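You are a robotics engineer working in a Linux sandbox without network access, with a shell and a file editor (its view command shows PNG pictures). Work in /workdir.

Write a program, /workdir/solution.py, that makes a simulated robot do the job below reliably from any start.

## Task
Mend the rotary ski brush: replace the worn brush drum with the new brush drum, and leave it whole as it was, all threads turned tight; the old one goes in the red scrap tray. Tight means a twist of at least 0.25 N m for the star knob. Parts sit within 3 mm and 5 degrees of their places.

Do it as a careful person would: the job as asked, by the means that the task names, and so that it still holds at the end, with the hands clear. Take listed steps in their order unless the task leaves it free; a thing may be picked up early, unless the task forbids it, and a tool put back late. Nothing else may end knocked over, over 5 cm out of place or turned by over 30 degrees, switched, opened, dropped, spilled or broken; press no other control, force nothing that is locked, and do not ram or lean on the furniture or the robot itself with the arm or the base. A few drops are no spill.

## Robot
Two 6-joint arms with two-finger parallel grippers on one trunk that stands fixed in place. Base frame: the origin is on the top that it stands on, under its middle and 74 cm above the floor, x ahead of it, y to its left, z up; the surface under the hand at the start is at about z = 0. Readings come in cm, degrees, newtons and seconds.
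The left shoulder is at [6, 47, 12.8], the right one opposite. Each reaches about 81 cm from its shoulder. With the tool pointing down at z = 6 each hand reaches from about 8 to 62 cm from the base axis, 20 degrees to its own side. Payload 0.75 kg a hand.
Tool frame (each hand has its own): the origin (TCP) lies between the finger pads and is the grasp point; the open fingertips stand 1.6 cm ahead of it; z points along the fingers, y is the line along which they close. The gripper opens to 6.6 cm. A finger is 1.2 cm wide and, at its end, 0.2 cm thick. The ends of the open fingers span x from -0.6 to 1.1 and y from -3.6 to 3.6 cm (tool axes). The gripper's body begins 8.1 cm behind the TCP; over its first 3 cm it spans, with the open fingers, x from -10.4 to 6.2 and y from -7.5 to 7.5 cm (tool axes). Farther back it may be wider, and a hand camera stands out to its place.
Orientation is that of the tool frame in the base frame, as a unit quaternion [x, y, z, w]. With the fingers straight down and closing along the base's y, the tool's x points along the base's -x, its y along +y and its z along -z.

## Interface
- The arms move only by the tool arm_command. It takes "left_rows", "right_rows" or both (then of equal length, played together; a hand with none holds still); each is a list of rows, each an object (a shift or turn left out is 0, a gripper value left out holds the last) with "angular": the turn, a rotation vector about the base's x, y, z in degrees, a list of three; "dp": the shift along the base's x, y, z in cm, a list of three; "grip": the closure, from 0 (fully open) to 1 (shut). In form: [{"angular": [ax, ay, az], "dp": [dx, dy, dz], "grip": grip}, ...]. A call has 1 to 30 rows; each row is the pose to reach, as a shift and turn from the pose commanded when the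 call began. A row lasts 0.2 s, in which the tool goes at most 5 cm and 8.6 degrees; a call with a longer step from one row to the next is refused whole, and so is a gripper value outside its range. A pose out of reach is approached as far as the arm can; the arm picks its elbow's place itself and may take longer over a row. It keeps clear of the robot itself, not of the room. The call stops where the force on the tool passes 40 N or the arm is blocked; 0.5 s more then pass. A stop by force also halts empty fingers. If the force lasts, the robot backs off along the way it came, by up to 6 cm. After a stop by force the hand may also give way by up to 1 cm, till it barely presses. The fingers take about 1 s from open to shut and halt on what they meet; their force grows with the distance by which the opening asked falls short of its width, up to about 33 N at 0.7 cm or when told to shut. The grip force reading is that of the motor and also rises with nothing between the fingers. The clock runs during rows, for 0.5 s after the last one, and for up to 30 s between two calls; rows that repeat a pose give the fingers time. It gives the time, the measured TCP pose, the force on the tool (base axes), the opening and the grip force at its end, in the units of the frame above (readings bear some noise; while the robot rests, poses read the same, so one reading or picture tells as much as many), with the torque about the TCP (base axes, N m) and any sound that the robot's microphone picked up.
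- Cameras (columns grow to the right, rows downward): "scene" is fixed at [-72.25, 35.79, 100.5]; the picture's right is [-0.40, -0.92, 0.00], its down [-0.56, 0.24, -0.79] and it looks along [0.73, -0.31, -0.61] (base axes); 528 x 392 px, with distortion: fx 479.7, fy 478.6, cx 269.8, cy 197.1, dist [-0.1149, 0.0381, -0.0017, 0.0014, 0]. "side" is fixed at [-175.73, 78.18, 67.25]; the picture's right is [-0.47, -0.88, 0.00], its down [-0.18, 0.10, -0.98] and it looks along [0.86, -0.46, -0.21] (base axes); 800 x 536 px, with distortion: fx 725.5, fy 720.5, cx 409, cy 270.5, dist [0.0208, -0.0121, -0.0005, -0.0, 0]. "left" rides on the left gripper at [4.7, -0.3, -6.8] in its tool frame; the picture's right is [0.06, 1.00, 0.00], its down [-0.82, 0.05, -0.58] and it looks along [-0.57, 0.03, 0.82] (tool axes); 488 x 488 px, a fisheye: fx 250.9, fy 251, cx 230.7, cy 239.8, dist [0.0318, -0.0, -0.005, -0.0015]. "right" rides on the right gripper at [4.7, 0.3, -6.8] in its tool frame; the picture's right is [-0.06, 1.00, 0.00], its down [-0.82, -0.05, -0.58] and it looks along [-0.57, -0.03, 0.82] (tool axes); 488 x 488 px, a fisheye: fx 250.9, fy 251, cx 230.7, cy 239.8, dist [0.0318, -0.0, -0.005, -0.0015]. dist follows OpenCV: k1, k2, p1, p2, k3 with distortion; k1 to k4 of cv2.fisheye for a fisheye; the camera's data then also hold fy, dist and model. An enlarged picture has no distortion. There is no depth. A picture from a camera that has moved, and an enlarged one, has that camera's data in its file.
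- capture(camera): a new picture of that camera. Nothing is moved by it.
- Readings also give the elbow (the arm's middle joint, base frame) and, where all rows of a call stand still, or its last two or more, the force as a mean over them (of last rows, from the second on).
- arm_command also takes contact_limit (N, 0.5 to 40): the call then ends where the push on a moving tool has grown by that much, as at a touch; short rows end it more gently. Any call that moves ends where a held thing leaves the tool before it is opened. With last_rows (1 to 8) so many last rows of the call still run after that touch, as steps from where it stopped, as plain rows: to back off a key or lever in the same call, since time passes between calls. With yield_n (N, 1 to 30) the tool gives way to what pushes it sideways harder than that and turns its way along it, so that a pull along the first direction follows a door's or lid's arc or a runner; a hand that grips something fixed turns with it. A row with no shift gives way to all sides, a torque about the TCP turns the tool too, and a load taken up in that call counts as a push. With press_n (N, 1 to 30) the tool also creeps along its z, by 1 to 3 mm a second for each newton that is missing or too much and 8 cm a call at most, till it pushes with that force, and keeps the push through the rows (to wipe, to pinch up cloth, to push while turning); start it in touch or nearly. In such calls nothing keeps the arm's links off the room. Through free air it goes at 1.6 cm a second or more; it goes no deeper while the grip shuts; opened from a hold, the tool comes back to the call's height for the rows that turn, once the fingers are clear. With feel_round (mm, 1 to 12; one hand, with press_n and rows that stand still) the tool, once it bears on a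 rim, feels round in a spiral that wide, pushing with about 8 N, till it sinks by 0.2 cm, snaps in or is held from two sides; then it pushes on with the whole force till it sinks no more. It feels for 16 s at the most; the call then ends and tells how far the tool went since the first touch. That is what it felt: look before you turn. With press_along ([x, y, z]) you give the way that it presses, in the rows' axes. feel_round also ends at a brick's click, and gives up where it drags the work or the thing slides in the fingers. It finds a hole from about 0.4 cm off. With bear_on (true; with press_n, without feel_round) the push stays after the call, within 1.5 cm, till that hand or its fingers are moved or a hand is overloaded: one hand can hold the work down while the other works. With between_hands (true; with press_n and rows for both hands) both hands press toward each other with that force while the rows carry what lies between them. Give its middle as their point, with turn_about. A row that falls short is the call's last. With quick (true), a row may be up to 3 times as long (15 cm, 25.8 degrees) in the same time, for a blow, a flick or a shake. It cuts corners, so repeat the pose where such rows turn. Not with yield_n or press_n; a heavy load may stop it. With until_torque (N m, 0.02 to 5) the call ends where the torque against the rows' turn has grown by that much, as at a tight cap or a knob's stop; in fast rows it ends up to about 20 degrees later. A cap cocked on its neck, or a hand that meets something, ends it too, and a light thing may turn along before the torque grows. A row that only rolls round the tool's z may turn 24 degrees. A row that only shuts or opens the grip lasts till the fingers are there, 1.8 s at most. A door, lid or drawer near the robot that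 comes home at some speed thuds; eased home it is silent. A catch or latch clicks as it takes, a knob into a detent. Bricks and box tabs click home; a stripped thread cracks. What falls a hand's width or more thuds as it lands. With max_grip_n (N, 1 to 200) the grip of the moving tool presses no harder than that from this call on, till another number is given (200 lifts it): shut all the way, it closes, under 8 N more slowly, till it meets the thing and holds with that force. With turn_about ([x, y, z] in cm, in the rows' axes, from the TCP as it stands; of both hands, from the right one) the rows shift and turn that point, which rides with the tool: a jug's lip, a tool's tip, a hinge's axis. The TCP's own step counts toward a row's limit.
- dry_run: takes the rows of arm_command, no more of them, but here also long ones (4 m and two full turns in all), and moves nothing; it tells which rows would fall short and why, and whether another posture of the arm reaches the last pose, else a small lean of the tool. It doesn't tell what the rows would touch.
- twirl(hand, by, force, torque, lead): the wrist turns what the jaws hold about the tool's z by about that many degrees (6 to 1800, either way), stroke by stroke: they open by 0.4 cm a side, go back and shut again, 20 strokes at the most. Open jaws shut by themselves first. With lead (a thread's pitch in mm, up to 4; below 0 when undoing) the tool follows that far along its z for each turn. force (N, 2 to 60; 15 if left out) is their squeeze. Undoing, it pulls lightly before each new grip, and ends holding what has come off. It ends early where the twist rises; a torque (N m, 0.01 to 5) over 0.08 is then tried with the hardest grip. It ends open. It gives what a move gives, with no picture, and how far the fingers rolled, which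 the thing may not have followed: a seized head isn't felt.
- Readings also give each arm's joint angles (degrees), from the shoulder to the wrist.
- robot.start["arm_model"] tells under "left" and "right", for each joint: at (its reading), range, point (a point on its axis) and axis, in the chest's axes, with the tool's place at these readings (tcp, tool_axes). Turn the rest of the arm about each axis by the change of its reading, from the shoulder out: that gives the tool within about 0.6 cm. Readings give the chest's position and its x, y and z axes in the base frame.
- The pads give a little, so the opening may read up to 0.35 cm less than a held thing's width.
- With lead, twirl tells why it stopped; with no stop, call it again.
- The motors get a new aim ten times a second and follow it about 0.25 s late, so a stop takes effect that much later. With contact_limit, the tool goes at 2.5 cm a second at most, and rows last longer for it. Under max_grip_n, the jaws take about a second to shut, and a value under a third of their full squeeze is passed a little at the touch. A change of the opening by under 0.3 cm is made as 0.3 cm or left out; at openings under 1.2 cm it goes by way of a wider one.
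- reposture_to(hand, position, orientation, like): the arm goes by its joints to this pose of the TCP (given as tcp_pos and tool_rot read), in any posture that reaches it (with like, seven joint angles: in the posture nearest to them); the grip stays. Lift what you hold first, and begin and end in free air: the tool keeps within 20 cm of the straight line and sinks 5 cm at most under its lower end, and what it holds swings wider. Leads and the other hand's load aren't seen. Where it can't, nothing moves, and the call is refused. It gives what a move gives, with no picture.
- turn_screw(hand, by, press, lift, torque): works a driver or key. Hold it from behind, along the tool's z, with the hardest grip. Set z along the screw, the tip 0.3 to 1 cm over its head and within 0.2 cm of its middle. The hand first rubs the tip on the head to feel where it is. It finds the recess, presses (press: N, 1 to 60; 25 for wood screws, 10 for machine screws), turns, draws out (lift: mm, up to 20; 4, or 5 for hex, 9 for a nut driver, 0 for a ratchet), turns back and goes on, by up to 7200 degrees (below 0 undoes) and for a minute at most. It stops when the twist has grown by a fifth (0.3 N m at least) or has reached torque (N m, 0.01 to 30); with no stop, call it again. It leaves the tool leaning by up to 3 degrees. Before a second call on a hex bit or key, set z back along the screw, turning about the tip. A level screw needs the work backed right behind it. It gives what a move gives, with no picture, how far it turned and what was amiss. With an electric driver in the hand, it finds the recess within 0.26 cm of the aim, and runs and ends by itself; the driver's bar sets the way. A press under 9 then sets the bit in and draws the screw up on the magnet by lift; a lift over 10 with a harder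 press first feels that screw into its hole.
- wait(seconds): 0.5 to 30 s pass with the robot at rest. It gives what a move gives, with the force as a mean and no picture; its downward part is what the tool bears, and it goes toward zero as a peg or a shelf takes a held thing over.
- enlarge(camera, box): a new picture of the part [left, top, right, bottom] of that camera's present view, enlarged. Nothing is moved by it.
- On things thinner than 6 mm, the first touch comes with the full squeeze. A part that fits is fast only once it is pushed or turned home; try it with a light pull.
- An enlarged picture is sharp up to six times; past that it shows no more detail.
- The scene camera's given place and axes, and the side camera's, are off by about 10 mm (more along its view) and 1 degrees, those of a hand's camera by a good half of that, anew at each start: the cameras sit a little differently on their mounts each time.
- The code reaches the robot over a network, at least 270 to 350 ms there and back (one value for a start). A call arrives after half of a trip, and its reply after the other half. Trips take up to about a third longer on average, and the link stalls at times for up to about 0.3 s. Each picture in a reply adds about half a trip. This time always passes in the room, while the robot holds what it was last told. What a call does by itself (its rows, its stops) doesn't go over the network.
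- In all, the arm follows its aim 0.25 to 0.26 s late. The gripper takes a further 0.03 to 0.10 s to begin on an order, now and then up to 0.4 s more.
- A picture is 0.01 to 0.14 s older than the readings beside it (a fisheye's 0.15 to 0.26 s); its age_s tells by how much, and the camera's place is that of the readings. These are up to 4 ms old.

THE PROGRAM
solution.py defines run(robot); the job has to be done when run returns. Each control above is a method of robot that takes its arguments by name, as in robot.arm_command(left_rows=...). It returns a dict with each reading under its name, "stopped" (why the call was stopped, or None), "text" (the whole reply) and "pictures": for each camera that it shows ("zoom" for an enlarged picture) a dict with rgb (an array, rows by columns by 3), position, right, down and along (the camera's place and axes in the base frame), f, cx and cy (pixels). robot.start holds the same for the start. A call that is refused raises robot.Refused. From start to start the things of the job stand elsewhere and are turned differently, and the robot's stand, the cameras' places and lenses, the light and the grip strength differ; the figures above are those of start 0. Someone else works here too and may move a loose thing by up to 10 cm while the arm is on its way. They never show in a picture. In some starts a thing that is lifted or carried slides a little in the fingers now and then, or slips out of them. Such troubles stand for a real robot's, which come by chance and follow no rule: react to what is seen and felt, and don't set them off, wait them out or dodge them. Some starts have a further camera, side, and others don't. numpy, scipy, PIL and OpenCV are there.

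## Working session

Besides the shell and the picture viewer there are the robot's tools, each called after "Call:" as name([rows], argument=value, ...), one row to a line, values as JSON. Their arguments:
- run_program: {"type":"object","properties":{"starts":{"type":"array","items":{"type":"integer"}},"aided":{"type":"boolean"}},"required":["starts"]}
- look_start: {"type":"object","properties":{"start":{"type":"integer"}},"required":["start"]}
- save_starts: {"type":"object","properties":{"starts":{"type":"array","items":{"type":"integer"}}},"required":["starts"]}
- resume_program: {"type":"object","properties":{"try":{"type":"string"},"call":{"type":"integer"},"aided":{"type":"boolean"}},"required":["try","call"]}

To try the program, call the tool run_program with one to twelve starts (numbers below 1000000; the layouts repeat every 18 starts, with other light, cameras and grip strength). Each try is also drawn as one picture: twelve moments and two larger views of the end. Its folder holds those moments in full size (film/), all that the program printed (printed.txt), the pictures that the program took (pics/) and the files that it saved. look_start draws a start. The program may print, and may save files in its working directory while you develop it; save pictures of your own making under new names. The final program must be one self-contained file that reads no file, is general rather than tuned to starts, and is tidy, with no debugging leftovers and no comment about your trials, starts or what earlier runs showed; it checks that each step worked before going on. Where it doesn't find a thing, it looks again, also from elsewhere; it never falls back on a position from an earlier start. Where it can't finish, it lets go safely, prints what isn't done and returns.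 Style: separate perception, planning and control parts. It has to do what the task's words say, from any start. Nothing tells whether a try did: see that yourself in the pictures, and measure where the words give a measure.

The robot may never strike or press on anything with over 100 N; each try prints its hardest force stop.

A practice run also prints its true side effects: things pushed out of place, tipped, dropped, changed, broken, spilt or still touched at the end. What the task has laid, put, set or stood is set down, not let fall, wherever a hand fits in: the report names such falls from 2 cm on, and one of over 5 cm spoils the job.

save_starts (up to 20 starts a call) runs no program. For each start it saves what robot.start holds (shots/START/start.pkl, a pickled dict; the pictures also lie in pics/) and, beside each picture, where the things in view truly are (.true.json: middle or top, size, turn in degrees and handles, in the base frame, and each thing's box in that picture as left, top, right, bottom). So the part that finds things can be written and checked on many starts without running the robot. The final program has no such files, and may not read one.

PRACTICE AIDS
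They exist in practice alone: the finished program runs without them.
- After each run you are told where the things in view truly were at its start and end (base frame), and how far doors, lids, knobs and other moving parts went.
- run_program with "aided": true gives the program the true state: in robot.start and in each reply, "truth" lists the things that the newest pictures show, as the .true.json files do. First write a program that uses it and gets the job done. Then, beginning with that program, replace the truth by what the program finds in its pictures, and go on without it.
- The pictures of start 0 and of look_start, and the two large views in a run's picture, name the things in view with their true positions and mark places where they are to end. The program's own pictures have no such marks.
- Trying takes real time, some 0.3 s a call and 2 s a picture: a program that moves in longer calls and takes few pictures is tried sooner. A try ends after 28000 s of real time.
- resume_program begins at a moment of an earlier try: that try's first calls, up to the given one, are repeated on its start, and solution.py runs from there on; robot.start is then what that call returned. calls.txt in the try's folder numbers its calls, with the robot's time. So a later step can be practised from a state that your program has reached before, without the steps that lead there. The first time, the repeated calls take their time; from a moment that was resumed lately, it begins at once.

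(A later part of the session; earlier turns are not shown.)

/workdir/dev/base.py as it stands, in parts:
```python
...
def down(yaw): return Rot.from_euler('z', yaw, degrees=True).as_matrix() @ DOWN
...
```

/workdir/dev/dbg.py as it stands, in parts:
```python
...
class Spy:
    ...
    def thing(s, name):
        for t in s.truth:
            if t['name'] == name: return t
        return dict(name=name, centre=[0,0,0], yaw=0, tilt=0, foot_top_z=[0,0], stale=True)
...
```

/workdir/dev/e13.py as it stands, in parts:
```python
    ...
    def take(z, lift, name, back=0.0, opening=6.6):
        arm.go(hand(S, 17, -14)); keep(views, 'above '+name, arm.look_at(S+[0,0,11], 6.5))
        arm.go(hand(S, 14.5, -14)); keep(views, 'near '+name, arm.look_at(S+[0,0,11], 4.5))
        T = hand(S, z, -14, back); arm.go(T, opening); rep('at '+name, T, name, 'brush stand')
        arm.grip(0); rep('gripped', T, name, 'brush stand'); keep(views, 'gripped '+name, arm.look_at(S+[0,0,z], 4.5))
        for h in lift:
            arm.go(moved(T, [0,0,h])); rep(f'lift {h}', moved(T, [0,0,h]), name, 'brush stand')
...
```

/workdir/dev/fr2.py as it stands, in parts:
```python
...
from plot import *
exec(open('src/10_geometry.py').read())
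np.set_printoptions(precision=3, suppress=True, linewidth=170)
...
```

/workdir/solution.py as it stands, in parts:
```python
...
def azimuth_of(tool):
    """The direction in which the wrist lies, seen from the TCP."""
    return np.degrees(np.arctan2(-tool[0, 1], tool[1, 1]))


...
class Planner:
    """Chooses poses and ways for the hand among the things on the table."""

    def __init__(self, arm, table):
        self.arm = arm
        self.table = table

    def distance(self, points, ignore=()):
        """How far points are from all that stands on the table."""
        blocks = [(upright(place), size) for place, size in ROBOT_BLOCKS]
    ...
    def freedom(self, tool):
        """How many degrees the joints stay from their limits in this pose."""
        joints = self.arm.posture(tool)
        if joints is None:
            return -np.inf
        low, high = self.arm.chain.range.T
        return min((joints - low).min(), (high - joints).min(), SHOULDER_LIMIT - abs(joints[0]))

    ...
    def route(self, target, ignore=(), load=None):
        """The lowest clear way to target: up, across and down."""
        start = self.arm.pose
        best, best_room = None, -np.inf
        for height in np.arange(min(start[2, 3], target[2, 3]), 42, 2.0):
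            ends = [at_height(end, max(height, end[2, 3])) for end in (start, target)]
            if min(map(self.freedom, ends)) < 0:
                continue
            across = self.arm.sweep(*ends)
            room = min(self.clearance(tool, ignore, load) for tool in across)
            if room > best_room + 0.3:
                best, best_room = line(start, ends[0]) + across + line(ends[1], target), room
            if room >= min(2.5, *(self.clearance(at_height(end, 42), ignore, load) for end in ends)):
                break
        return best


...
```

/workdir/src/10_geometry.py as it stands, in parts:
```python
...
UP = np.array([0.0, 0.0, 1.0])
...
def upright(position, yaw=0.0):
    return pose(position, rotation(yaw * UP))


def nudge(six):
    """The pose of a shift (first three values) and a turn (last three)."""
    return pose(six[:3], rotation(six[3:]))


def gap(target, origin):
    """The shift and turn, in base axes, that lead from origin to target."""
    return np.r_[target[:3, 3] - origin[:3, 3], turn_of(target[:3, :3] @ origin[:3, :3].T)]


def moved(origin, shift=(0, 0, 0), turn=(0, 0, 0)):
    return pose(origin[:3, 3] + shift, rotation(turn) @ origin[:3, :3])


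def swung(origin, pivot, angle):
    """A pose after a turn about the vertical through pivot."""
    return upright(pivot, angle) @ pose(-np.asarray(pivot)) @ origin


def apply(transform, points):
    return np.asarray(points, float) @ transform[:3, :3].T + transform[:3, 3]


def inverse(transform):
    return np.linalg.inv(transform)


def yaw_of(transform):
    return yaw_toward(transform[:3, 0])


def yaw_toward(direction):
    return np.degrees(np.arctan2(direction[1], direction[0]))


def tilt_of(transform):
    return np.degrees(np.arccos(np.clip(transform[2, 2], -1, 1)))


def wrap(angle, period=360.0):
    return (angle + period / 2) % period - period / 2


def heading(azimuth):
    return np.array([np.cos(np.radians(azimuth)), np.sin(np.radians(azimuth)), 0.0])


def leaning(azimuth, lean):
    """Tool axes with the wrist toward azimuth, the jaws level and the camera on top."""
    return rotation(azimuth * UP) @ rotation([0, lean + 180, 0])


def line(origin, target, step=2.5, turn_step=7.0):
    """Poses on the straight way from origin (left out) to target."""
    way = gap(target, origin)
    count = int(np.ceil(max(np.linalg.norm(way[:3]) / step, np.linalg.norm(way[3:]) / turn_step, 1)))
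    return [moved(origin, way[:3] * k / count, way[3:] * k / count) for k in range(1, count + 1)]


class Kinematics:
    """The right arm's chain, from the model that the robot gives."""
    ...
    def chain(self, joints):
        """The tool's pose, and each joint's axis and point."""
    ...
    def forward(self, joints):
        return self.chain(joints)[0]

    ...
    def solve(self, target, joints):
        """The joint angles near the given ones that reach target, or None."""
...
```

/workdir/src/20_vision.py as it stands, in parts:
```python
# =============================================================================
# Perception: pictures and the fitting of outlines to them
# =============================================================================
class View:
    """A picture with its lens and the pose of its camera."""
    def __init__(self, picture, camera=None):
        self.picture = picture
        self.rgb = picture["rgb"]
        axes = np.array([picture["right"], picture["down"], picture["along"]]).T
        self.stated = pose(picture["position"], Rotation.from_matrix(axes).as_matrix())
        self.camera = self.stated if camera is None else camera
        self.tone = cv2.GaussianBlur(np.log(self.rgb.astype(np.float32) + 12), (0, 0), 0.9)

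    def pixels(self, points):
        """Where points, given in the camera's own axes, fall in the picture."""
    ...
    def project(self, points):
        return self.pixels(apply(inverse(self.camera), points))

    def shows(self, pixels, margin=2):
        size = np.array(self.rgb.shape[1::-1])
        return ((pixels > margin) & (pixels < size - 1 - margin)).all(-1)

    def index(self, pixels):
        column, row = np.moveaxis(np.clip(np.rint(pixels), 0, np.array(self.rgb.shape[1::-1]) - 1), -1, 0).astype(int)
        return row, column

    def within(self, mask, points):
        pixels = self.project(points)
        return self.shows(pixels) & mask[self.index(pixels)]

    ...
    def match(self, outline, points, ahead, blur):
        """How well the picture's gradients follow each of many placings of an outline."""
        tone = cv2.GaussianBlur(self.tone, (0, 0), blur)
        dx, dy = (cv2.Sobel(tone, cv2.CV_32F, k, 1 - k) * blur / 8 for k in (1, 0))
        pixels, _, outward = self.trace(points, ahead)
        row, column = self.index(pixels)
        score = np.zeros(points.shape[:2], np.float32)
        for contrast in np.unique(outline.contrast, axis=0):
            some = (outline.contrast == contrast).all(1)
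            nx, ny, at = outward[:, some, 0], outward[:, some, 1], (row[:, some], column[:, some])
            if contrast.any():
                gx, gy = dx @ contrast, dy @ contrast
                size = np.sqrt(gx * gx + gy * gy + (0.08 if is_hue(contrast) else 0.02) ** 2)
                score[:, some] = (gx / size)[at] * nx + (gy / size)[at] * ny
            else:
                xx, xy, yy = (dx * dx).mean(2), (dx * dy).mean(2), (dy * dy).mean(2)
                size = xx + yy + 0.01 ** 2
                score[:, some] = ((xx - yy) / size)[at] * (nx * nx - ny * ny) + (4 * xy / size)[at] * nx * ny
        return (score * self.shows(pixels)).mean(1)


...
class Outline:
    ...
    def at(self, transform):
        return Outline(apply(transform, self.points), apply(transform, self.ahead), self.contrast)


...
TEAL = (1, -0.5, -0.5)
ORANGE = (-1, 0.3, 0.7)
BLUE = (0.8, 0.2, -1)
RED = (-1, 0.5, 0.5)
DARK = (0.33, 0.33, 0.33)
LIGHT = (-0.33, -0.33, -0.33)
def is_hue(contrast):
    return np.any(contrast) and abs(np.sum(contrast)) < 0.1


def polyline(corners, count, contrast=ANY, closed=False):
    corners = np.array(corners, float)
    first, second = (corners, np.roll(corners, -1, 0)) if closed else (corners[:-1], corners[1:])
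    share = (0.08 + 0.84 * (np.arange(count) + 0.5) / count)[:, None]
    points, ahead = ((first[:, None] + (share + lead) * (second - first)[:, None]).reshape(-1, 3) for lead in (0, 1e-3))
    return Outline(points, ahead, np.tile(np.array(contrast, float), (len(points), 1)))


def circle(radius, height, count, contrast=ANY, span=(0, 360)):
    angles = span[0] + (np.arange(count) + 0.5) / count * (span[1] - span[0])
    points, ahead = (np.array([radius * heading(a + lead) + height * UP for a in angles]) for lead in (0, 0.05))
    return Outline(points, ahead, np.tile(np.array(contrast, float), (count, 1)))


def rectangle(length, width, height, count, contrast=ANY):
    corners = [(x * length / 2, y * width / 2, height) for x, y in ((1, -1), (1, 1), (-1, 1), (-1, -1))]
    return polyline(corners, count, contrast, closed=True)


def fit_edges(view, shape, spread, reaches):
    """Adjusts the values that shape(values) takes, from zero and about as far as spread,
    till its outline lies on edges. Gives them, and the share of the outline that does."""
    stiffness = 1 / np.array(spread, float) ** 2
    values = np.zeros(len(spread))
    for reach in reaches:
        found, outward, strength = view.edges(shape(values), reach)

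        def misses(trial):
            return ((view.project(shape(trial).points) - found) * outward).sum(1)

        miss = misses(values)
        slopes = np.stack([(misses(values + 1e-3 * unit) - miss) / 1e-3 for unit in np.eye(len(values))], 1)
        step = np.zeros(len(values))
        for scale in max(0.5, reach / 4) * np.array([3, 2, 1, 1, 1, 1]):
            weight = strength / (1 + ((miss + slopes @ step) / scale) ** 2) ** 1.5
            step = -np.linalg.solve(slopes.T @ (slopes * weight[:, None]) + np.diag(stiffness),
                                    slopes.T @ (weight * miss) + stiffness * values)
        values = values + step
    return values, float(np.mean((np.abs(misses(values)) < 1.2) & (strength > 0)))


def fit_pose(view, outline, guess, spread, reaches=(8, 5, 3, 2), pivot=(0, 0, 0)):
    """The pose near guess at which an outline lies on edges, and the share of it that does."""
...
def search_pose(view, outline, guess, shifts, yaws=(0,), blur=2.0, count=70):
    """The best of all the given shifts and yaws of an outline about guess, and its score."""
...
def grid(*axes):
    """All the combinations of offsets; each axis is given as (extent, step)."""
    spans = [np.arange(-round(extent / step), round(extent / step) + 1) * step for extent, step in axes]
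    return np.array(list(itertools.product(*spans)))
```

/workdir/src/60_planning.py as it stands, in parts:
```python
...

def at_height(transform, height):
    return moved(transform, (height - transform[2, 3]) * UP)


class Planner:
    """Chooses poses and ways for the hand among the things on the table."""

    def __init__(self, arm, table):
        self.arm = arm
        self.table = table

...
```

```bash
cd /workdir && mkdir -p old && cp -r src old/src_0850 && python3 - <<'E'
import re
def sub(path, a, b, count=1):
    s = open(path).read(); assert a in s, (path, a); open(path, 'w').write(s.replace(a, b, count))

# ---- geometry
sub('src/10_geometry.py', '''def apply(transform, points):''', '''def at_height(transform, height):
    return moved(transform, (height - transform[2, 3]) * UP)


def apart(first, second):
    """How far two poses are from each other, seen from above."""
    return np.linalg.norm(first[:2, 3] - second[:2, 3])


def apply(transform, points):''')
sub('src/10_geometry.py', '''# =============================================================================
# Geometry''', '''
class Mishap(Exception):
    """A step did not work. It may be tried again."""


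# =============================================================================
# Geometry''')

# ---- vision
sub('src/20_vision.py', '''        self.tone = cv2.GaussianBlur(np.log(self.rgb.astype(np.float32) + 12), (0, 0), 0.9)
''', '''        self.tone = cv2.GaussianBlur(np.log(self.rgb.astype(np.float32) + 12), (0, 0), 0.9)
        self.hidden = np.zeros(self.rgb.shape[:2], bool)
''')
sub('src/20_vision.py', '''        return ((pixels > margin) & (pixels < size - 1 - margin)).all(-1)
''', '''        return ((pixels > margin) & (pixels < size - 1 - margin)).all(-1) & ~self.hidden[self.index(pixels)]

    def hide(self, corners):
        """Marks what lies behind the convex body with these corners as not shown."""
        edges = np.concatenate([np.linspace(a, b, 6) for a, b in itertools.combinations(corners, 2)])
        mask = np.zeros(self.hidden.shape, np.uint8)
        cv2.fillConvexPoly(mask, cv2.convexHull(np.clip(self.project(edges), -1e4, 1e4).astype(np.int32)), 1)
        self.hidden |= cv2.dilate(mask, np.ones((13, 13), np.uint8)) > 0

    def scale(self, point):
        """Pixels to the centimetre at a point."""
        return self.picture["f"] / np.linalg.norm(point - self.camera[:3, 3])
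''')
sub('src/20_vision.py', '''        return (score * self.shows(pixels)).mean(1)
''', '''        return mean_of_shown(score, self.shows(pixels))


def mean_of_shown(values, shown):
    return (values * shown).sum(-1) / np.maximum(shown.sum(-1), 0.45 * shown.shape[-1])
''')
sub('src/20_vision.py', '''    return values, float(np.mean((np.abs(misses(values)) < 1.2) & (strength > 0)))''',
 '''    hits = (np.abs(misses(values)) < 1.2) & (strength > 0)
    return values, float(mean_of_shown(hits, view.shows(view.project(shape(values).points))))''')
E
cat > src/30_shapes.py <<'E'
# =============================================================================
# Perception: the shapes of the fingers and of the parts
# =============================================================================

FINGER_EDGES = (                                     # in tool axes, y counted from the fingertip
    ((0.739, 0.007, 1.6), (-0.255, -0.013, 1.6), 6),
    ((-0.255, -0.013, 1.6), (-2.076, 0.509, -3.42), 16),
    ((0.742, 0.173, 1.6), (1.604, 2.069, -2.62), 14),
    ((0.739, 0.007, 1.6), (1.861, 0.604, -4.02), 10),
    ((0.037, 0.201, -0.32), (-1.224, 0.553, -3.92), 6),
    ((0.142, 0.209, -0.32), (1.081, 0.616, -4.62), 6),
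)
FINGER_CORNERS = ((0.74, 0, 1.6), (-0.26, 0, 1.6), (-3, 0.7, -6), (-3, 4, -6), (1.9, 2.1, -2.6), (2.6, 3.5, -5.5))


def finger_outline(opening):
    edges = [polyline([a, b], count) for a, b, count in FINGER_EDGES]
    finger = sum(edges[1:], edges[0]).at(pose([0, opening / 2, 0]))
    return finger + finger.at(np.diag([1, -1, 1, 1]))


def star_outline(height):
    lobe = ((0, 2.037), (9.2, 1.908), (18.25, 1.625), (30, 1.454), (41.75, 1.625), (50.8, 1.908))
    corners = [radius * heading(60 * k + angle) + height * UP for k in range(6) for angle, radius in lobe]
    return polyline(corners, 2, closed=True)


def guard_outline(height):
    return (circle(3.9, height, 50, ORANGE, (-5, 185))
            + polyline([(-3.86, -0.675, height), (-2.2, -0.995, height)], 6, ORANGE)
            + polyline([(2.2, -0.995, height), (3.86, -0.675, height)], 6, ORANGE))


def hexagon(radius, height, contrast):
    return polyline([radius * heading(60 * k) + height * UP for k in range(6)], 4, contrast, closed=True)


@dataclass(frozen=True, eq=False)
class Thing:
    """What is known of a thing beforehand. Its origin is the middle of its foot."""
    name: str
    outline: Outline        # its edges as seen from above
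    face: float             # the height of most of those
    period: float           # the turn after which it looks the same; 0 for a round thing
    size: tuple             # half length, half width, rounding, height

    @property
    def radius(self):
        return np.hypot(*self.size[:2]) + self.size[2]

    def rim(self, height):
        return np.array([self.radius * heading(azimuth) + height * UP for azimuth in range(0, 360, 30)])


@dataclass(frozen=True, eq=False)
class Part(Thing):
    """A thing that sits on the stand's shaft."""
    seat: float             # the height of its foot there
    width: float            # what the jaws read when they hold it
    grasp: float            # how far over its foot the TCP then is
    setback: float = 0      # and how far back from its axis
    bore: float = 0         # how far over its foot its bore begins
    key: float = 0          # the turn from one way that it fits to the next; 0 if any will do
    flats: float = 0        # the turn from one way to grip it to the next; 0 if any will do


ROBOT_BLOCKS = [(upright((0, 0, 0)), (0, 0, 5.5, 60)),              # the trunk
                (upright((6, -47, 0)), (0, 0, 10, 3)),              # the arm's foot
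                (upright((6, -47, 0)), (0, 0, 6, 20))]
SHAFT_TIP = 13.2
TRAY_FLOOR = 0.4
PLATE = rectangle(14, 11, 1.26, 20, TEAL)

STAND = Thing("stand", PLATE, 1.26, 360, (7, 5.5, 0, 1.3))
WHOLE_BRUSH = Thing("brush", PLATE + guard_outline(11.28), 1.26, 360, STAND.size)
SHAFT = Thing("shaft", circle(0.3, SHAFT_TIP, 30) + circle(0.4, SHAFT_TIP - 0.1, 30), SHAFT_TIP, 0, (0, 0, 0.8, SHAFT_TIP))
TRAY = Thing("scrap tray", rectangle(14, 12, 3, 16, RED), 3, 180, (7, 6, 0, 3))
KNOB = Part("star knob", star_outline(2.22) + circle(0.47, 2.3, 16), 2.22, 60, (0, 0, 2.1, 2.3),
            seat=12.4, width=3.55, grasp=1.7, flats=60)
GUARD = Part("dust guard", guard_outline(8.08) + circle(0.445, 9.2, 16), 8.08, 360, (0, 0, 3.9, 9.2),
             seat=3.2, width=2.18, grasp=9.6, setback=0.85, bore=7.8, key=360)
DISC = Part("clamp disc", circle(2.18, 1.19, 60, LIGHT) + circle(0.47, 1.2, 20, DARK), 1.2, 0, (0, 0, 2.2, 1.2),
            seat=9.8, width=4.28, grasp=1.55, setback=0.6)
WORN_DRUM = Part("worn drum", circle(1.87, 7, 48) + hexagon(0.62, 7, DARK), 7, 60, (0, 0, 2.7, 7),
                 seat=2.8, width=5.22, grasp=5.5)
NEW_DRUM = Part("new drum", circle(1.87, 7, 48, BLUE) + hexagon(0.62, 7, DARK), 7, 60, (0, 0, 2.7, 7),
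                seat=2.8, width=5.18, grasp=5.5, key=60)


E
cat > src/35_finding.py <<'E'
# =============================================================================
# Perception: finding things, and the bare top between them
# =============================================================================

MAP_CORNER = np.array([-15.0, -90.0])
MAP_SIZE = (95, 120)            # cells of 1 cm
CLUTTER_HEIGHT = 28.0           # what is neither bare top nor a known thing is taken to be this tall


def bare_pixels(view):
    """The pixels that show the bare top: the largest region without edges."""
    tone = cv2.GaussianBlur(view.tone, (0, 0), 1.0)
    slope = np.hypot(*(cv2.Sobel(tone, cv2.CV_32F, k, 1 - k) / 8 for k in (0, 1))).max(2)
    light = view.rgb.max(2)
    smooth = (slope < max(0.02, 4.5 * np.percentile(slope[light > 25], 25))) & ~view.hidden & (light > 12)
    smooth = cv2.morphologyEx(smooth.astype(np.uint8), cv2.MORPH_OPEN, np.ones((5, 5), np.uint8))
    _, labels, stats, _ = cv2.connectedComponentsWithStats(smooth, connectivity=4)
    return labels == 1 + stats[1:, cv2.CC_STAT_AREA].argmax()


def likely_pixels(view, thing):
    """The pixels where the middle of the thing may be: off the bare top, and by its hue if it has one."""
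    bare, contrast = bare_pixels(view), thing.outline.contrast[0]
    if not is_hue(contrast):
        return ~bare
    hue = view.tone @ np.float32(contrast)
    return ~bare & (distance_transform_edt(hue > np.median(hue[bare]) - 0.3) < 4 * max(thing.size[:3]))


def block_distance(points, place, size):
    """How far points are from an upright block with rounded corners."""
    local = apply(inverse(place), points)
    beyond = np.abs(local[..., :2]) - size[:2]
    aside = np.linalg.norm(np.maximum(beyond, 0), axis=-1) + np.minimum(beyond.max(-1), 0) - size[2]
    return column_distance(aside, local[..., 2] - size[3])


def column_distance(aside, above):
    return np.hypot(np.maximum(aside, 0), np.maximum(above, 0)) + np.minimum(np.maximum(aside, above), 0)


def signed_distance(mask):
    return distance_transform_edt(~mask) - distance_transform_edt(mask)


def look_up(field, points):
    return map_coordinates(field, np.moveaxis(points[..., :2] - MAP_CORNER, -1, 0), order=1, mode="nearest")


class Table:
    """Where the known things are, and a map of what else takes up room."""

    def __init__(self):
        self.places = {}                                    # of what stands on the top
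        self.stack = [WORN_DRUM, DISC, GUARD, KNOB]         # what sits on the shaft, from below
        self.cells = np.dstack([np.moveaxis(np.indices(MAP_SIZE), 0, -1) + MAP_CORNER, np.zeros(MAP_SIZE)])
        self.bare = np.zeros(MAP_SIZE, bool)
        self.clutter = np.full(MAP_SIZE, 99.0)

    def seat(self, part):
        return at_height(self.places[STAND], part.seat)

    def blocks(self, ignore=()):
        blocks = ROBOT_BLOCKS + [(place, thing.size) for thing, place in self.places.items() if thing not in ignore]
        if STAND in self.places and STAND not in ignore:
            blocks += [(self.places[STAND], SHAFT.size)] + [(self.seat(part), part.size) for part in self.stack]
        return blocks

    def distance(self, points, ignore=()):
        """How far points are from all that stands on the top."""
        clutter = column_distance(look_up(self.clutter, points), points[..., 2] - CLUTTER_HEIGHT)
        return np.min([clutter] + [block_distance(points, *block) for block in self.blocks(ignore)], 0)

    def map_bare(self, views):
        self.bare = np.any([view.within(bare_pixels(view), self.cells) for view in views], 0)

    def map_clutter(self):
        known = np.any([block_distance(self.cells + 0.5 * UP, *block) < 3.5 for block in self.blocks()], 0)
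        cores = signed_distance(~self.bare & ~known) < -3.5
        self.clutter = signed_distance(cores) - 3.0

    def spots(self, view, thing, step):
        """Points on the top, this far apart, where the picture allows that the thing stands."""
        points = grid((47, step), (60, step), (0, 1)) + np.r_[MAP_CORNER + np.array(MAP_SIZE) / 2, 0]
        points = points[look_up(signed_distance(self.bare), points) < 1.5 + max(thing.size[:3])]
        for other, place in self.places.items():
            if other is not thing and isinstance(other, Part):
                points = points[np.linalg.norm(points[:, :2] - place[:2, 3], axis=1) > other.radius]
        return points[view.within(likely_pixels(view, thing), points + thing.face * UP)]


def find_thing(thing, views, table):
    """The thing's pose, as the wide pictures agree on it, or None."""
    step = np.clip(max(thing.size[:3]) / 4.5, 0.5, 1.0)
    yaws = np.arange(0, thing.period or 10, 10)
    near = grid((1.5, 0.25), (1.5, 0.25), (0, 1))
    sightings = []
    for first in views:
        spots = table.spots(first, thing, step)
        if len(spots):
            guess, _ = search_pose(first, thing.outline, np.eye(4), spots, yaws, blur=3 * step, count=28)
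            checks = [search_pose(view, thing.outline, guess, near, (-5, 0, 5), blur=1.2) for view in views]
            best = int(np.argmax([score for _, score in checks]))
            sightings.append((sum(max(score, 0) ** 3 for _, score in checks), *checks[best], views[best]))
    if not sightings:
        return None
    _, guess, score, view = max(sightings, key=lambda sighting: sighting[0])
    place, _ = fit_pose(view, thing.outline, guess, (1, 1, 0.01, 0.01, 0.01, 10), (4, 3, 2))
    return upright(place[:3, 3], yaw_of(place)) if score > 0.35 else None


def sight(view, thing, guess, reach, rise=0.0, turn=30.0, tilt=0.0):
    """The pose of a thing in a close picture, or None. It is sought within reach of guess sideways,
    within rise up and down, and turned and tilted by about so many degrees."""
    face = thing.face * UP
    step = max(reach / 14, 0.05)
    turn = min(turn, thing.period / 2)
    shifts = grid((reach, step), (reach, step), (rise, 0.4))
    blur = max(1.5, 0.5 * step * view.scale(apply(guess, face)))
    rough, _ = search_pose(view, thing.outline, guess, shifts, grid((turn, 6))[:, 0], blur, count=45)
    spread = np.array([1, 1, rise, tilt, tilt, turn]) + 0.005
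    found, share = fit_pose(view, thing.outline, rough, spread, (12, 8, 5, 3, 2), face)
    if share < 0.5:
        return None
    return found if tilt else upright(apply(found, face) - face, yaw_of(found))


E
cat > src/50_arm.py <<'E'
# =============================================================================
# Control: the arm and its camera
# =============================================================================

FULL_OPENING = 6.6
JOINT_SLACK = np.array([0.25, 0.4, 0.5, 0.18, 0.12, 0.22])    # how far friction makes a joint trail its aim
USUAL_SAG = np.array([0, -0.5, -0.5, 0, 0.05, 0])             # how far weight does
JOINT_SCATTER = 0.17                                          # and how unevenly it comes to rest


class Arm:
    """The right arm. All poses that it takes and gives are true ones, as far as it is calibrated."""

    def __init__(self, robot):
        self.robot = robot
        self.chain = Kinematics(robot.start)
        self.shoulder = self.chain.points[0]
        self.joint_offsets = np.zeros(6)
        self.flange = np.eye(4)
        self.load = None                # the part in the jaws
        self.hold = np.eye(4)           # its pose in the tool's axes
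        self.read(robot.start)
        self.sag = USUAL_SAG.copy()
        self.sag_doubt = np.full(6, 0.1)
        self.aim = self.joints + self.sag
        self.goal = self.pose
        self.lens = View(robot.start["pictures"]["right"])
        self.stated_mount = inverse(self.chain.forward(self.joints)) @ self.lens.stated
        self.mount = self.stated_mount

    def read(self, reply):
        self.opening = reply["right_grip_width"]
        self.twist = reply["right_wrist_torque"][2]
        coarse = np.array(reply["right_joint angles"])[self.chain.live]
        tool, jacobian = self.chain.jacobian(coarse)
        self.joints = coarse + np.linalg.pinv(jacobian[:3]) @ (reply["right_tcp_pos"] - tool[:3, 3])

    def pose_at(self, joints):
        return self.chain.forward(joints + self.joint_offsets) @ self.flange

    @property
    def pose(self):
        return self.pose_at(self.joints)

    @property
    def height(self):
        return self.pose[2, 3]

    def posture(self, target):
        joints = self.chain.posture(target @ inverse(self.flange))
        return None if joints is None else joints - self.joint_offsets

    def joint_path(self, poses):
        path = [self.joints + self.joint_offsets]
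        for target in poses:
            path.append(self.chain.solve(target @ inverse(self.flange), path[-1]))
            if path[-1] is None:
                raise Mishap("a pose is out of the arm's reach")
        return np.array(path) - self.joint_offsets

    def sweep(self, origin, target):
        """Poses on the way from origin (left out) to target on which all joints turn evenly."""
        first, last = self.posture(origin), self.posture(target)
        if first is None or last is None:
            raise Mishap("a pose is out of the arm's reach")
        way = [self.pose_at(joints) for joints in np.linspace(first, last, 11)]
        steps = np.array([gap(b, a) for a, b in zip(way, way[1:])]).reshape(-1, 2, 3)
        count = int(np.ceil(10 * (np.linalg.norm(steps, axis=2) / (4, 7)).max() + 1e-6))
        return [self.pose_at(joints) for joints in np.linspace(first, last, count + 1)[1:]]

    def rows(self, stated_poses):
        origin = self.chain.forward(self.aim)
        return [{"dp": way[:3].tolist(), "angular": way[3:].tolist()} for way in (gap(p, origin) for p in stated_poses)]

    def can_take(self, target):
        """Whether the arm would come down to this pose, and a little nearer, without meeting itself."""
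        nearer = moved(target, -0.3 * heading(yaw_toward(target[:3, 3] - self.shoulder)))
        high = [at_height(end, max(20, end[2, 3])) for end in (self.pose, nearer)]
        way = self.joint_path([high[0], *self.sweep(*high)[::3], high[1], nearer])[1:]
        reply = self.robot.dry_run(right_rows=self.rows(self.chain.forward(joints + self.sag) for joints in way))
        return "would fall short" not in reply["text"]

    def play(self, aims, opening=None):
        """Sets the jaws, then takes the joints' aims through the given ones. Tells whether nothing stopped it."""
        steps = [self.chain.forward(self.aim)]
        for aim in aims:
            steps += line(steps[-1], self.chain.forward(aim), 4.8, 8.4)
        steps = steps[opening is None:]
        stopped = False
        while steps and not stopped:
            batch, steps = steps[:30], steps[30:]
            rows = self.rows(batch)
            if opening is not None:
                rows[0]["grip"] = 1 - min(opening, FULL_OPENING) / FULL_OPENING
            reply = self.robot.arm_command(right_rows=rows)
            self.read(reply)
            self.aim = self.chain.solve(batch[-1], self.joints)
            stopped = bool(reply["stopped"]) or "out of reach" in reply["text"]
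        if stopped:
            self.read(self.robot.wait(seconds=1.0))
            self.start_afresh()
        if self.load and self.opening < self.load.width - 0.7:
            part, self.load = self.load, None
            raise Mishap(f"the {part.name} slipped out of the fingers")
        return not stopped

    def start_afresh(self):
        """After a call that ended early, the arm is told to stay where it is."""
        self.aim = self.joints.copy()
        self.sag_doubt += 0.1

    def follow(self, poses, opening=None, free=True):
        """Goes through poses, aiming each joint ahead by as much as it trails.
        From a move through free air it learns how far the joints sag."""
        path = self.joint_path(poses)
        lead = np.clip(self.aim - self.joints - self.sag, -JOINT_SLACK, JOINT_SLACK)
        aims = []
        for before, after in zip(path, path[1:]):
            share = np.clip(np.abs(after - before) / 0.2, 0, 1)
            lead = lead + share * (np.sign(after - before) * JOINT_SLACK - lead)
            aims.append(after + self.sag + lead)
        self.goal = poses[-1]
        self.sag_doubt += 0.002 + (0.006 * np.ptp(path[:, 1:5], axis=0).max()) ** 2
        if not self.play(aims, opening):
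            raise Mishap("the arm was stopped on its way")
        if free:
            telling = np.abs(path[-1] - path[max(-3, -len(path))]) > 0.4
            gain = telling * self.sag_doubt / (self.sag_doubt + JOINT_SCATTER ** 2)
            self.sag += gain * (path[-1] - self.joints)
            self.sag_doubt *= 1 - gain

    def go(self, target, opening=None, free=True):
        self.follow(line(self.pose, target), opening, free)

    def settle(self, target):
        """Comes down to target till the hand is right over its place."""
        for _ in range(3):
            self.go(moved(target, 0.8 * UP))
            self.go(target)
            if apart(self.pose, target) < 0.12:
                break

    def lower(self, poses):
        """Goes down through poses, one at a time, till it meets something. Tells whether it did."""
        usual = np.clip(self.height - self.goal[2, 3], -0.15, 0.1)
        for target in poses:
            if target[2, 3] < self.height:
                self.follow([target], free=False)
                lag = self.height - target[2, 3]
                if lag > usual + 0.28:
                    return True
                usual += 0.4 * (lag - usual)
        return False

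    def ease(self):
        """Stops pressing or pulling."""
        self.go(at_height(self.goal, self.height), free=False)

    def rises(self):
        """Pulls lightly on what the jaws hold. Tells whether that came along; if not, it eases off."""
        start = self.height
        for pull, least in ((0.35, 0.17), (0.9, 0.6)):
            self.go(at_height(self.goal, start + pull), free=False)
            if self.height - start < least:
                self.go(at_height(self.goal, start), free=False)
                return False
        return True

    def feel_for_hole(self):
        self.read(self.robot.arm_command(right_rows=[{}] * 3, press_n=6, press_along=[0, 0, -1], feel_round=5))
        self.start_afresh()
        self.goal = at_height(self.goal, self.height)

    def grip(self, opening):
        self.play([], opening)

    def view(self, picture, through_load=False):
        """A picture of the hand's camera with its true pose, and with the fingers and the load masked."""
        view = View(picture)
        view.joints = self.chain.posture(view.stated @ inverse(self.stated_mount))
        view.tool = self.pose_at(view.joints)
        view.camera = view.tool @ self.mount
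        for side in (1, -1):
            view.hide(apply(view.tool, (np.array(FINGER_CORNERS) + (0, self.opening / 2, 0)) * (1, side, 1)))
        if self.load and not through_load:
            view.hide(apply(view.tool @ self.hold, np.r_[self.load.rim(0), self.load.rim(self.load.face)]))
        return view

    def look(self):
        return self.view(self.robot.capture(camera="right")["pictures"]["right"])

    def look_at(self, point, radius, through_load=False):
        """An enlarged picture of the hand's camera that takes in a ball of this radius about point."""
        self.lens.camera = self.pose @ self.mount
        size = np.array(self.lens.rgb.shape[1::-1])
        angle = np.arctan(radius / np.linalg.norm(point - self.lens.camera[:3, 3]))
        half = np.clip(self.lens.picture["f"] * angle, size.min() / 12, size.min() / 2)
        centre = np.clip(self.lens.project(point), half, size - half)
        box = [int(round(v)) for v in (*(centre - half), *(centre + half))]
        return self.view(self.robot.enlarge(camera="right", box=box)["pictures"]["zoom"], through_load)


E
cat > src/55_calib.py <<'E'
def calibrate_mount(arm, picture):
    """Finds the camera's true seat on the hand from the fingers in its picture. Tells whether it did."""
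    view, fingers = View(picture, arm.stated_mount), finger_outline(arm.opening)
    shifts = grid((1.2, 0.1), (1.2, 0.1), (2.1, 0.15)) @ arm.stated_mount[:3, :3].T
    guess, _ = search_pose(view, fingers, np.eye(4), shifts, blur=1.2)
    found, share = fit_pose(view, fingers, guess, (1, 1, 1, 0.2, 0.2, 0.2), (4, 3, 2))
    arm.mount = inverse(found) @ arm.stated_mount
    return share > 0.5


def calibrate_joints(arm, sightings):
    """Finds the joints' offsets from sightings (joint readings, pose in the camera's axes) of the stand.
    Gives the stand's pose, or None if the sightings don't agree."""
    first = arm.pose_at(sightings[0][0]) @ arm.mount @ sightings[0][1]
    tip = pose(SHAFT_TIP * UP)
    scatter = np.repeat([0.05, 0.2], 3)

    def unpack(values):
        arm.joint_offsets = np.r_[0, values[:5]]
        arm.flange = nudge(values[5:11])
        return upright(np.r_[first[:2, 3], 0] + values[11:14], yaw_of(first) + values[14])

    def misses(values):
        stand = unpack(values)
        errors = [gap(arm.pose_at(joints) @ arm.mount @ seen @ tip, stand @ tip) for joints, seen in sightings]
        return np.r_[(np.array(errors) / scatter).ravel(),
                     values[:5] / 2.0, values[5:8] / 0.05, values[8:11] / 0.5, values[13] / 0.15]

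    result = least_squares(misses, np.zeros(15), loss="soft_l1", f_scale=2.0)
    stand = unpack(result.x)
    worst = np.abs(result.fun[:6 * len(sightings)]).reshape(-1, 6).max(1)
    return stand if (worst < 4).sum() >= 4 else None


E
grep -h "out of reach\|stopped" runs/024_start{25,34}/printed.txt runs/01[0-4]*/printed.txt | cut -c1-300 | sort | uniq | head -12
```

```text
   >> 24 ["right hand out of reach, approached as far as the arm can: row 2 (row 2: the arm would meet the robot's body; short by 1.6 cm and 0.0 degrees)"]
   >> 25 ["right hand out of reach, approached as far as the arm can: row 1 (row 1: the arm would meet the robot's body; short by 1.4 cm and 0.0 degrees)"]
   >> 25 ["right hand out of reach, approached as far as the arm can: row 1 (row 1: the arm would meet the robot's body; short by 2.5 cm and 1.0 degrees)"]
   >> 95 ['right hand out of reach, approached as far as the arm can: row 17 (row 17: joint 6 at its end (1 is at the shoulder); short by 0.9 cm and 7.0 degrees)']
```

```bash
cd /workdir && cat > src/60_planning.py <<'E'
# =============================================================================
# Planning: where the hand has room
# =============================================================================

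LEAN = 42                       # puts the camera over the part and keeps the shoulder off the trunk
SHOULDER_LIMIT = 76.0           # past this turn of the first joint the arm meets the trunk
USUAL_SIDE = -86                # where the wrist best lies, counted from the direction away from the shoulder
USUAL_REACH = 32.0
FINGERTIP_SETBACK = 1.6         # standing back this far, the hand holds a part with its very tips
HAND_BALLS = np.array([         # x, y, z in tool axes, and radius
    (0.2, 3.4, 0.9, 0.7), (0.2, -3.4, 0.9, 0.7), (0.0, 3.9, -1.5, 1.4), (0.0, -3.9, -1.5, 1.4),
    (0.0, 4.2, -4.7, 2.2), (0.0, -4.2, -4.7, 2.2), (0.0, 5.0, -9.8, 2.8), (0.0, -5.0, -9.8, 2.8),
    (-9.3, 1.0, -10.6, 1.5), (-9.3, -1.0, -10.6, 1.5), (-7.5, 0.0, -13.0, 3.2), (-5.0, 0.0, -10.5, 2.4),
    (5.0, 0.0, -9.0, 3.2), (0.0, 0.0, -11.0, 3.5), (0.0, 0.0, -16.0, 4.5), (0.0, 0.0, -21.0, 5.5),
])


def hand_pose(position, azimuth, lean=LEAN):
    return pose(position, leaning(azimuth, lean))


def azimuth_of(tool):
    """The direction in which the wrist lies, seen from the TCP."""
    return np.degrees(np.arctan2(-tool[0, 1], tool[1, 1]))


def grasp_pose(part, place, azimuth, setback=None):
    setback = part.setback if setback is None else setback
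    return hand_pose(place[:3, 3] + part.grasp * UP + setback * heading(azimuth), azimuth)


def putting(hold, position, azimuth):
    """The hand's pose that stands a held part upright at position, with the wrist toward azimuth."""
    tool = pose(position) @ inverse(hold)
    return swung(tool, position, azimuth - azimuth_of(tool))


class Planner:
    """Chooses poses and ways for the hand among the things on the table."""

    def __init__(self, arm, table):
        self.arm = arm
        self.table = table

    def clearance(self, tool, ignore=()):
        """The least gap between the hand and anything else."""
        return float((self.table.distance(apply(tool, HAND_BALLS[:, :3]), ignore) - HAND_BALLS[:, 3]).min())

    def room(self, tool):
        """The same for the hand with what it carries."""
        room = self.clearance(tool)
        if self.arm.load:
            foot = np.r_[self.arm.load.rim(0), [(0, 0, 0)]]
            room = min(room, self.table.distance(apply(tool @ self.arm.hold, foot)).min())
        return room

    def freedom(self, tool):
        """How many degrees the joints stay from their limits in this pose."""
        joints = self.arm.posture(tool)
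        if joints is None:
            return -np.inf
        low, high = self.arm.chain.range.T
        return min((joints - low).min(), (high - joints).min(), SHOULDER_LIMIT - abs(joints[0]))

    def outward(self, place):
        return yaw_toward(place[:3, 3] - self.arm.shoulder)

    def comfort(self, tool, ignore=()):
        """How well the hand can work in this pose and come down to it; minus infinity if not at all."""
        clearance = self.clearance(tool, ignore)
        if clearance < -1:
            return -np.inf
        freedom = min(self.freedom(tool), self.freedom(at_height(tool, 24)))
        if freedom < 1:
            return -np.inf
        unusual = abs(wrap(azimuth_of(tool) - self.outward(tool) - USUAL_SIDE))
        return min(clearance, 4) - 3 * max(0, 1.5 - clearance) + 0.2 * min(freedom, 10) - 0.012 * unusual

    def azimuths(self, place, yaw=0.0, step=0):
        """The directions to consider for the wrist at a place, at whole steps from yaw."""
        outward = self.outward(place)
        return [outward + side for side in wrap(np.arange(0, 360, step or 10) + yaw - outward) if side < 35]

    def choose(self, tools, merits, purpose):
        """The best of some poses among those that the arm can take."""
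        for k in np.argsort(merits)[::-1]:
            if np.isfinite(merits[k]) and self.arm.can_take(tools[k]):
                return tools[k]
        raise Mishap(f"the hand has no room to {purpose}")

    def seatings(self, part, hold):
        """The hand's poses in which a part, held like this, sits on the shaft."""
        seat = self.table.seat(part)
        azimuths = self.azimuths(seat, azimuth_of(seat @ inverse(hold)), part.key)
        return [putting(hold, seat[:3, 3], azimuth) for azimuth in azimuths]

    def seating(self, part, hold):
        tools = self.seatings(part, hold)
        return self.choose(tools, [self.comfort(tool, [STAND]) for tool in tools], f"fit the {part.name}")

    def taking_off(self, part):
        tools = [grasp_pose(part, self.table.seat(part), azimuth) for azimuth in self.azimuths(self.table.seat(part))]
        return self.choose(tools, [self.comfort(tool, [STAND]) for tool in tools], f"take off the {part.name}")

    def grasps(self, part, place):
        """The ways to pick a part up, and their merits. They allow for how it will have to sit on the shaft."""
        tools, merits = [], []
        for azimuth in self.azimuths(place, yaw_of(place), part.flats):
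            for share in (0, 0.5, 1):
                tool = grasp_pose(part, place, azimuth, part.setback + share * (FINGERTIP_SETBACK - part.setback))
                merit = self.comfort(tool, [part]) - 3 * share
                if part.key and np.isfinite(merit):
                    merit += max([-10] + [self.comfort(end, [STAND]) for end in self.seatings(part, inverse(tool) @ place)])
                tools.append(tool)
                merits.append(merit)
        return tools, merits

    def picking_up(self, part):
        return self.choose(*self.grasps(part, self.table.places[part]), f"pick up the {part.name}")

    def strokes(self, middle_of_knob):
        """The middle azimuth and the lean with which the hand best swings through a sixth of a turn."""
        for lean in (LEAN, LEAN + 4, LEAN + 8):
            middles = self.azimuths(pose(middle_of_knob), step=5)
            comforts = [self.comfort(hand_pose(middle_of_knob, azimuth, lean), [STAND]) for azimuth in sorted(middles)]
            merits = np.lib.stride_tricks.sliding_window_view(comforts, 13).min(1)
            if np.isfinite(merits.max()):
                return sorted(middles)[6 + merits.argmax()], lean
        raise Mishap("the hand has no room to turn the knob")

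    def tray_poses(self, hold):
        floor = at_height(self.table.places[TRAY], TRAY_FLOOR)
        tools = [putting(hold, floor[:3, 3], azimuth) for azimuth in self.azimuths(floor)]
        return tools, [self.comfort(tool, [TRAY, WORN_DRUM]) for tool in tools]

    def reserved(self):
        """Hand poses that are still to come, so that nothing gets put in their way."""
        table = self.table
        tools = [self.best(*self.tray_poses(inverse(grasp_pose(WORN_DRUM, np.eye(4), 0))))]
        tools += [self.best(*self.grasps(NEW_DRUM, table.places[NEW_DRUM]))] if NEW_DRUM in table.places else []
        stand = table.seat(NEW_DRUM)
        return tools + [grasp_pose(NEW_DRUM, stand, self.outward(stand) + USUAL_SIDE + turn) for turn in (-30, 0, 30)]

    @staticmethod
    def best(tools, merits):
        return tools[int(np.argmax(merits))]

    def parking(self, part, hold):
        """The hand's pose that sets a held part down on the bare top, where it is in nobody's way."""
        table, stand = self.table, self.table.places[STAND]
        spots = table.cells[::2, ::2].reshape(-1, 3)
        spots = spots[look_up(signed_distance(table.bare), spots) < -part.radius - 2]
        balls = np.concatenate([np.c_[apply(tool, HAND_BALLS[:, :3]), HAND_BALLS[:, 3]] for tool in self.reserved()])
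        aside = np.linalg.norm(spots[:, None, :2] - balls[:, :2], axis=2) - part.radius
        spare = (column_distance(aside, balls[:, 2] - part.size[3]) - balls[:, 3]).min(1)
        spare = np.minimum(spare, table.distance(spots) - part.radius - 1)
        reach = np.linalg.norm(spots[:, :2] - self.arm.shoulder[:2], axis=1)
        worth = np.minimum(spare, 4) - 0.15 * np.abs(reach - USUAL_REACH) - 0.02 * np.linalg.norm(spots - stand[:3, 3], axis=1)
        natural = azimuth_of(stand @ inverse(hold)) - self.outward(stand) - USUAL_SIDE if part.key == 360 else 0
        tools, merits = [], []
        for k in np.flatnonzero(spare > 1)[np.argsort(-worth[spare > 1])][:40]:
            for turn in (-40, -20, 0, 20, 40):
                tools.append(putting(hold, spots[k], self.outward(pose(spots[k])) + USUAL_SIDE + turn))
                merits.append(self.comfort(tools[-1]) + worth[k] - 0.02 * abs(wrap(turn - natural)))
        return self.choose(tools, merits, f"set the {part.name} down")

    def viewpoint(self, target, back, height):
        """A pose at least this high over the top, and so far back from target, from which the camera sees it."""
        azimuths = self.azimuths(target, step=20)
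        tools = [hand_pose(np.r_[target[:2, 3], level] + back * heading(azimuth), azimuth)
                 for level in (height, max(height, CLUTTER_HEIGHT + 2)) for azimuth in azimuths]
        merits = [self.comfort(tool) + min(self.room(tool), 2) - 0.1 * tool[2, 3] for tool in tools]
        return self.choose(tools, merits, "look")

    def route(self, target):
        """The lowest clear way to target: up, across and down."""
        start = self.arm.pose
        if apart(start, target) < 0.5 and abs(wrap(azimuth_of(start) - azimuth_of(target))) < 5:
            return line(start, target)
        enough = min(2.5, *(self.room(at_height(end, 42)) - 0.5 for end in (start, target)))
        best, best_room = None, -1.0
        for height in np.arange(min(start[2, 3], target[2, 3]), 42, 2.0):
            ends = [at_height(end, max(height, end[2, 3])) for end in (start, target)]
            if min(map(self.freedom, ends)) > -1:
                across = self.arm.sweep(*ends)
                room = min(map(self.room, across))
                if room > best_room + 0.3 or room >= enough:
                    best, best_room = line(start, ends[0]) + across + line(ends[1], target), room
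                if room >= enough:
                    break
        if best is None:
            raise Mishap("there is no clear way for the hand")
        return best


E
cat > src/70_job.py <<'E'
# =============================================================================
# Control: looking about
# =============================================================================

SURVEY = (((38, -40, 32), -90), ((33, -22, 32), -70), ((15, -22, 30), -30))         # TCP, azimuth of the wrist
WIDER_SURVEY = (((22, -8, 32), -40), ((48, -22, 32), -110), ((42, -52, 32), -110), ((24, -36, 32), -60))
STATIONS = ((0, 24, 0, 38), (6, 21, -56, 35), (0, 18, -31, 42), (6, 19, 0, 20),     # how far back, height,
            (0, 19, 0, 55), (0, 18, 29, 42), (0, 18, 0, 38))                        # swing of the wrist, lean


class Scout:
    """Takes the camera to things and keeps the table's record of them true."""

    def __init__(self, arm, table, planner):
        self.arm, self.table, self.planner = arm, table, planner
        self.pictures = [arm.lens.picture]

    def travel(self, target, opening=None):
        self.arm.follow(self.planner.route(target), opening)

    def tour(self, stops):
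        for position, azimuth in stops:
            self.travel(hand_pose(position, azimuth, 35))
            yield self.arm.look()

    def get_bearings(self):
        """Maps the top, finds the things on it, and calibrates the arm against the brush."""
        if not (calibrate_mount(self.arm, self.pictures[0]) or calibrate_mount(self.arm, self.arm.look().picture)):
            self.arm.mount = self.arm.stated_mount
        self.pictures += [view.picture for view in self.tour(SURVEY if len(self.pictures) == 1 else WIDER_SURVEY)]
        self.table.places.clear()
        self.read_survey(STAND, NEW_DRUM, TRAY)
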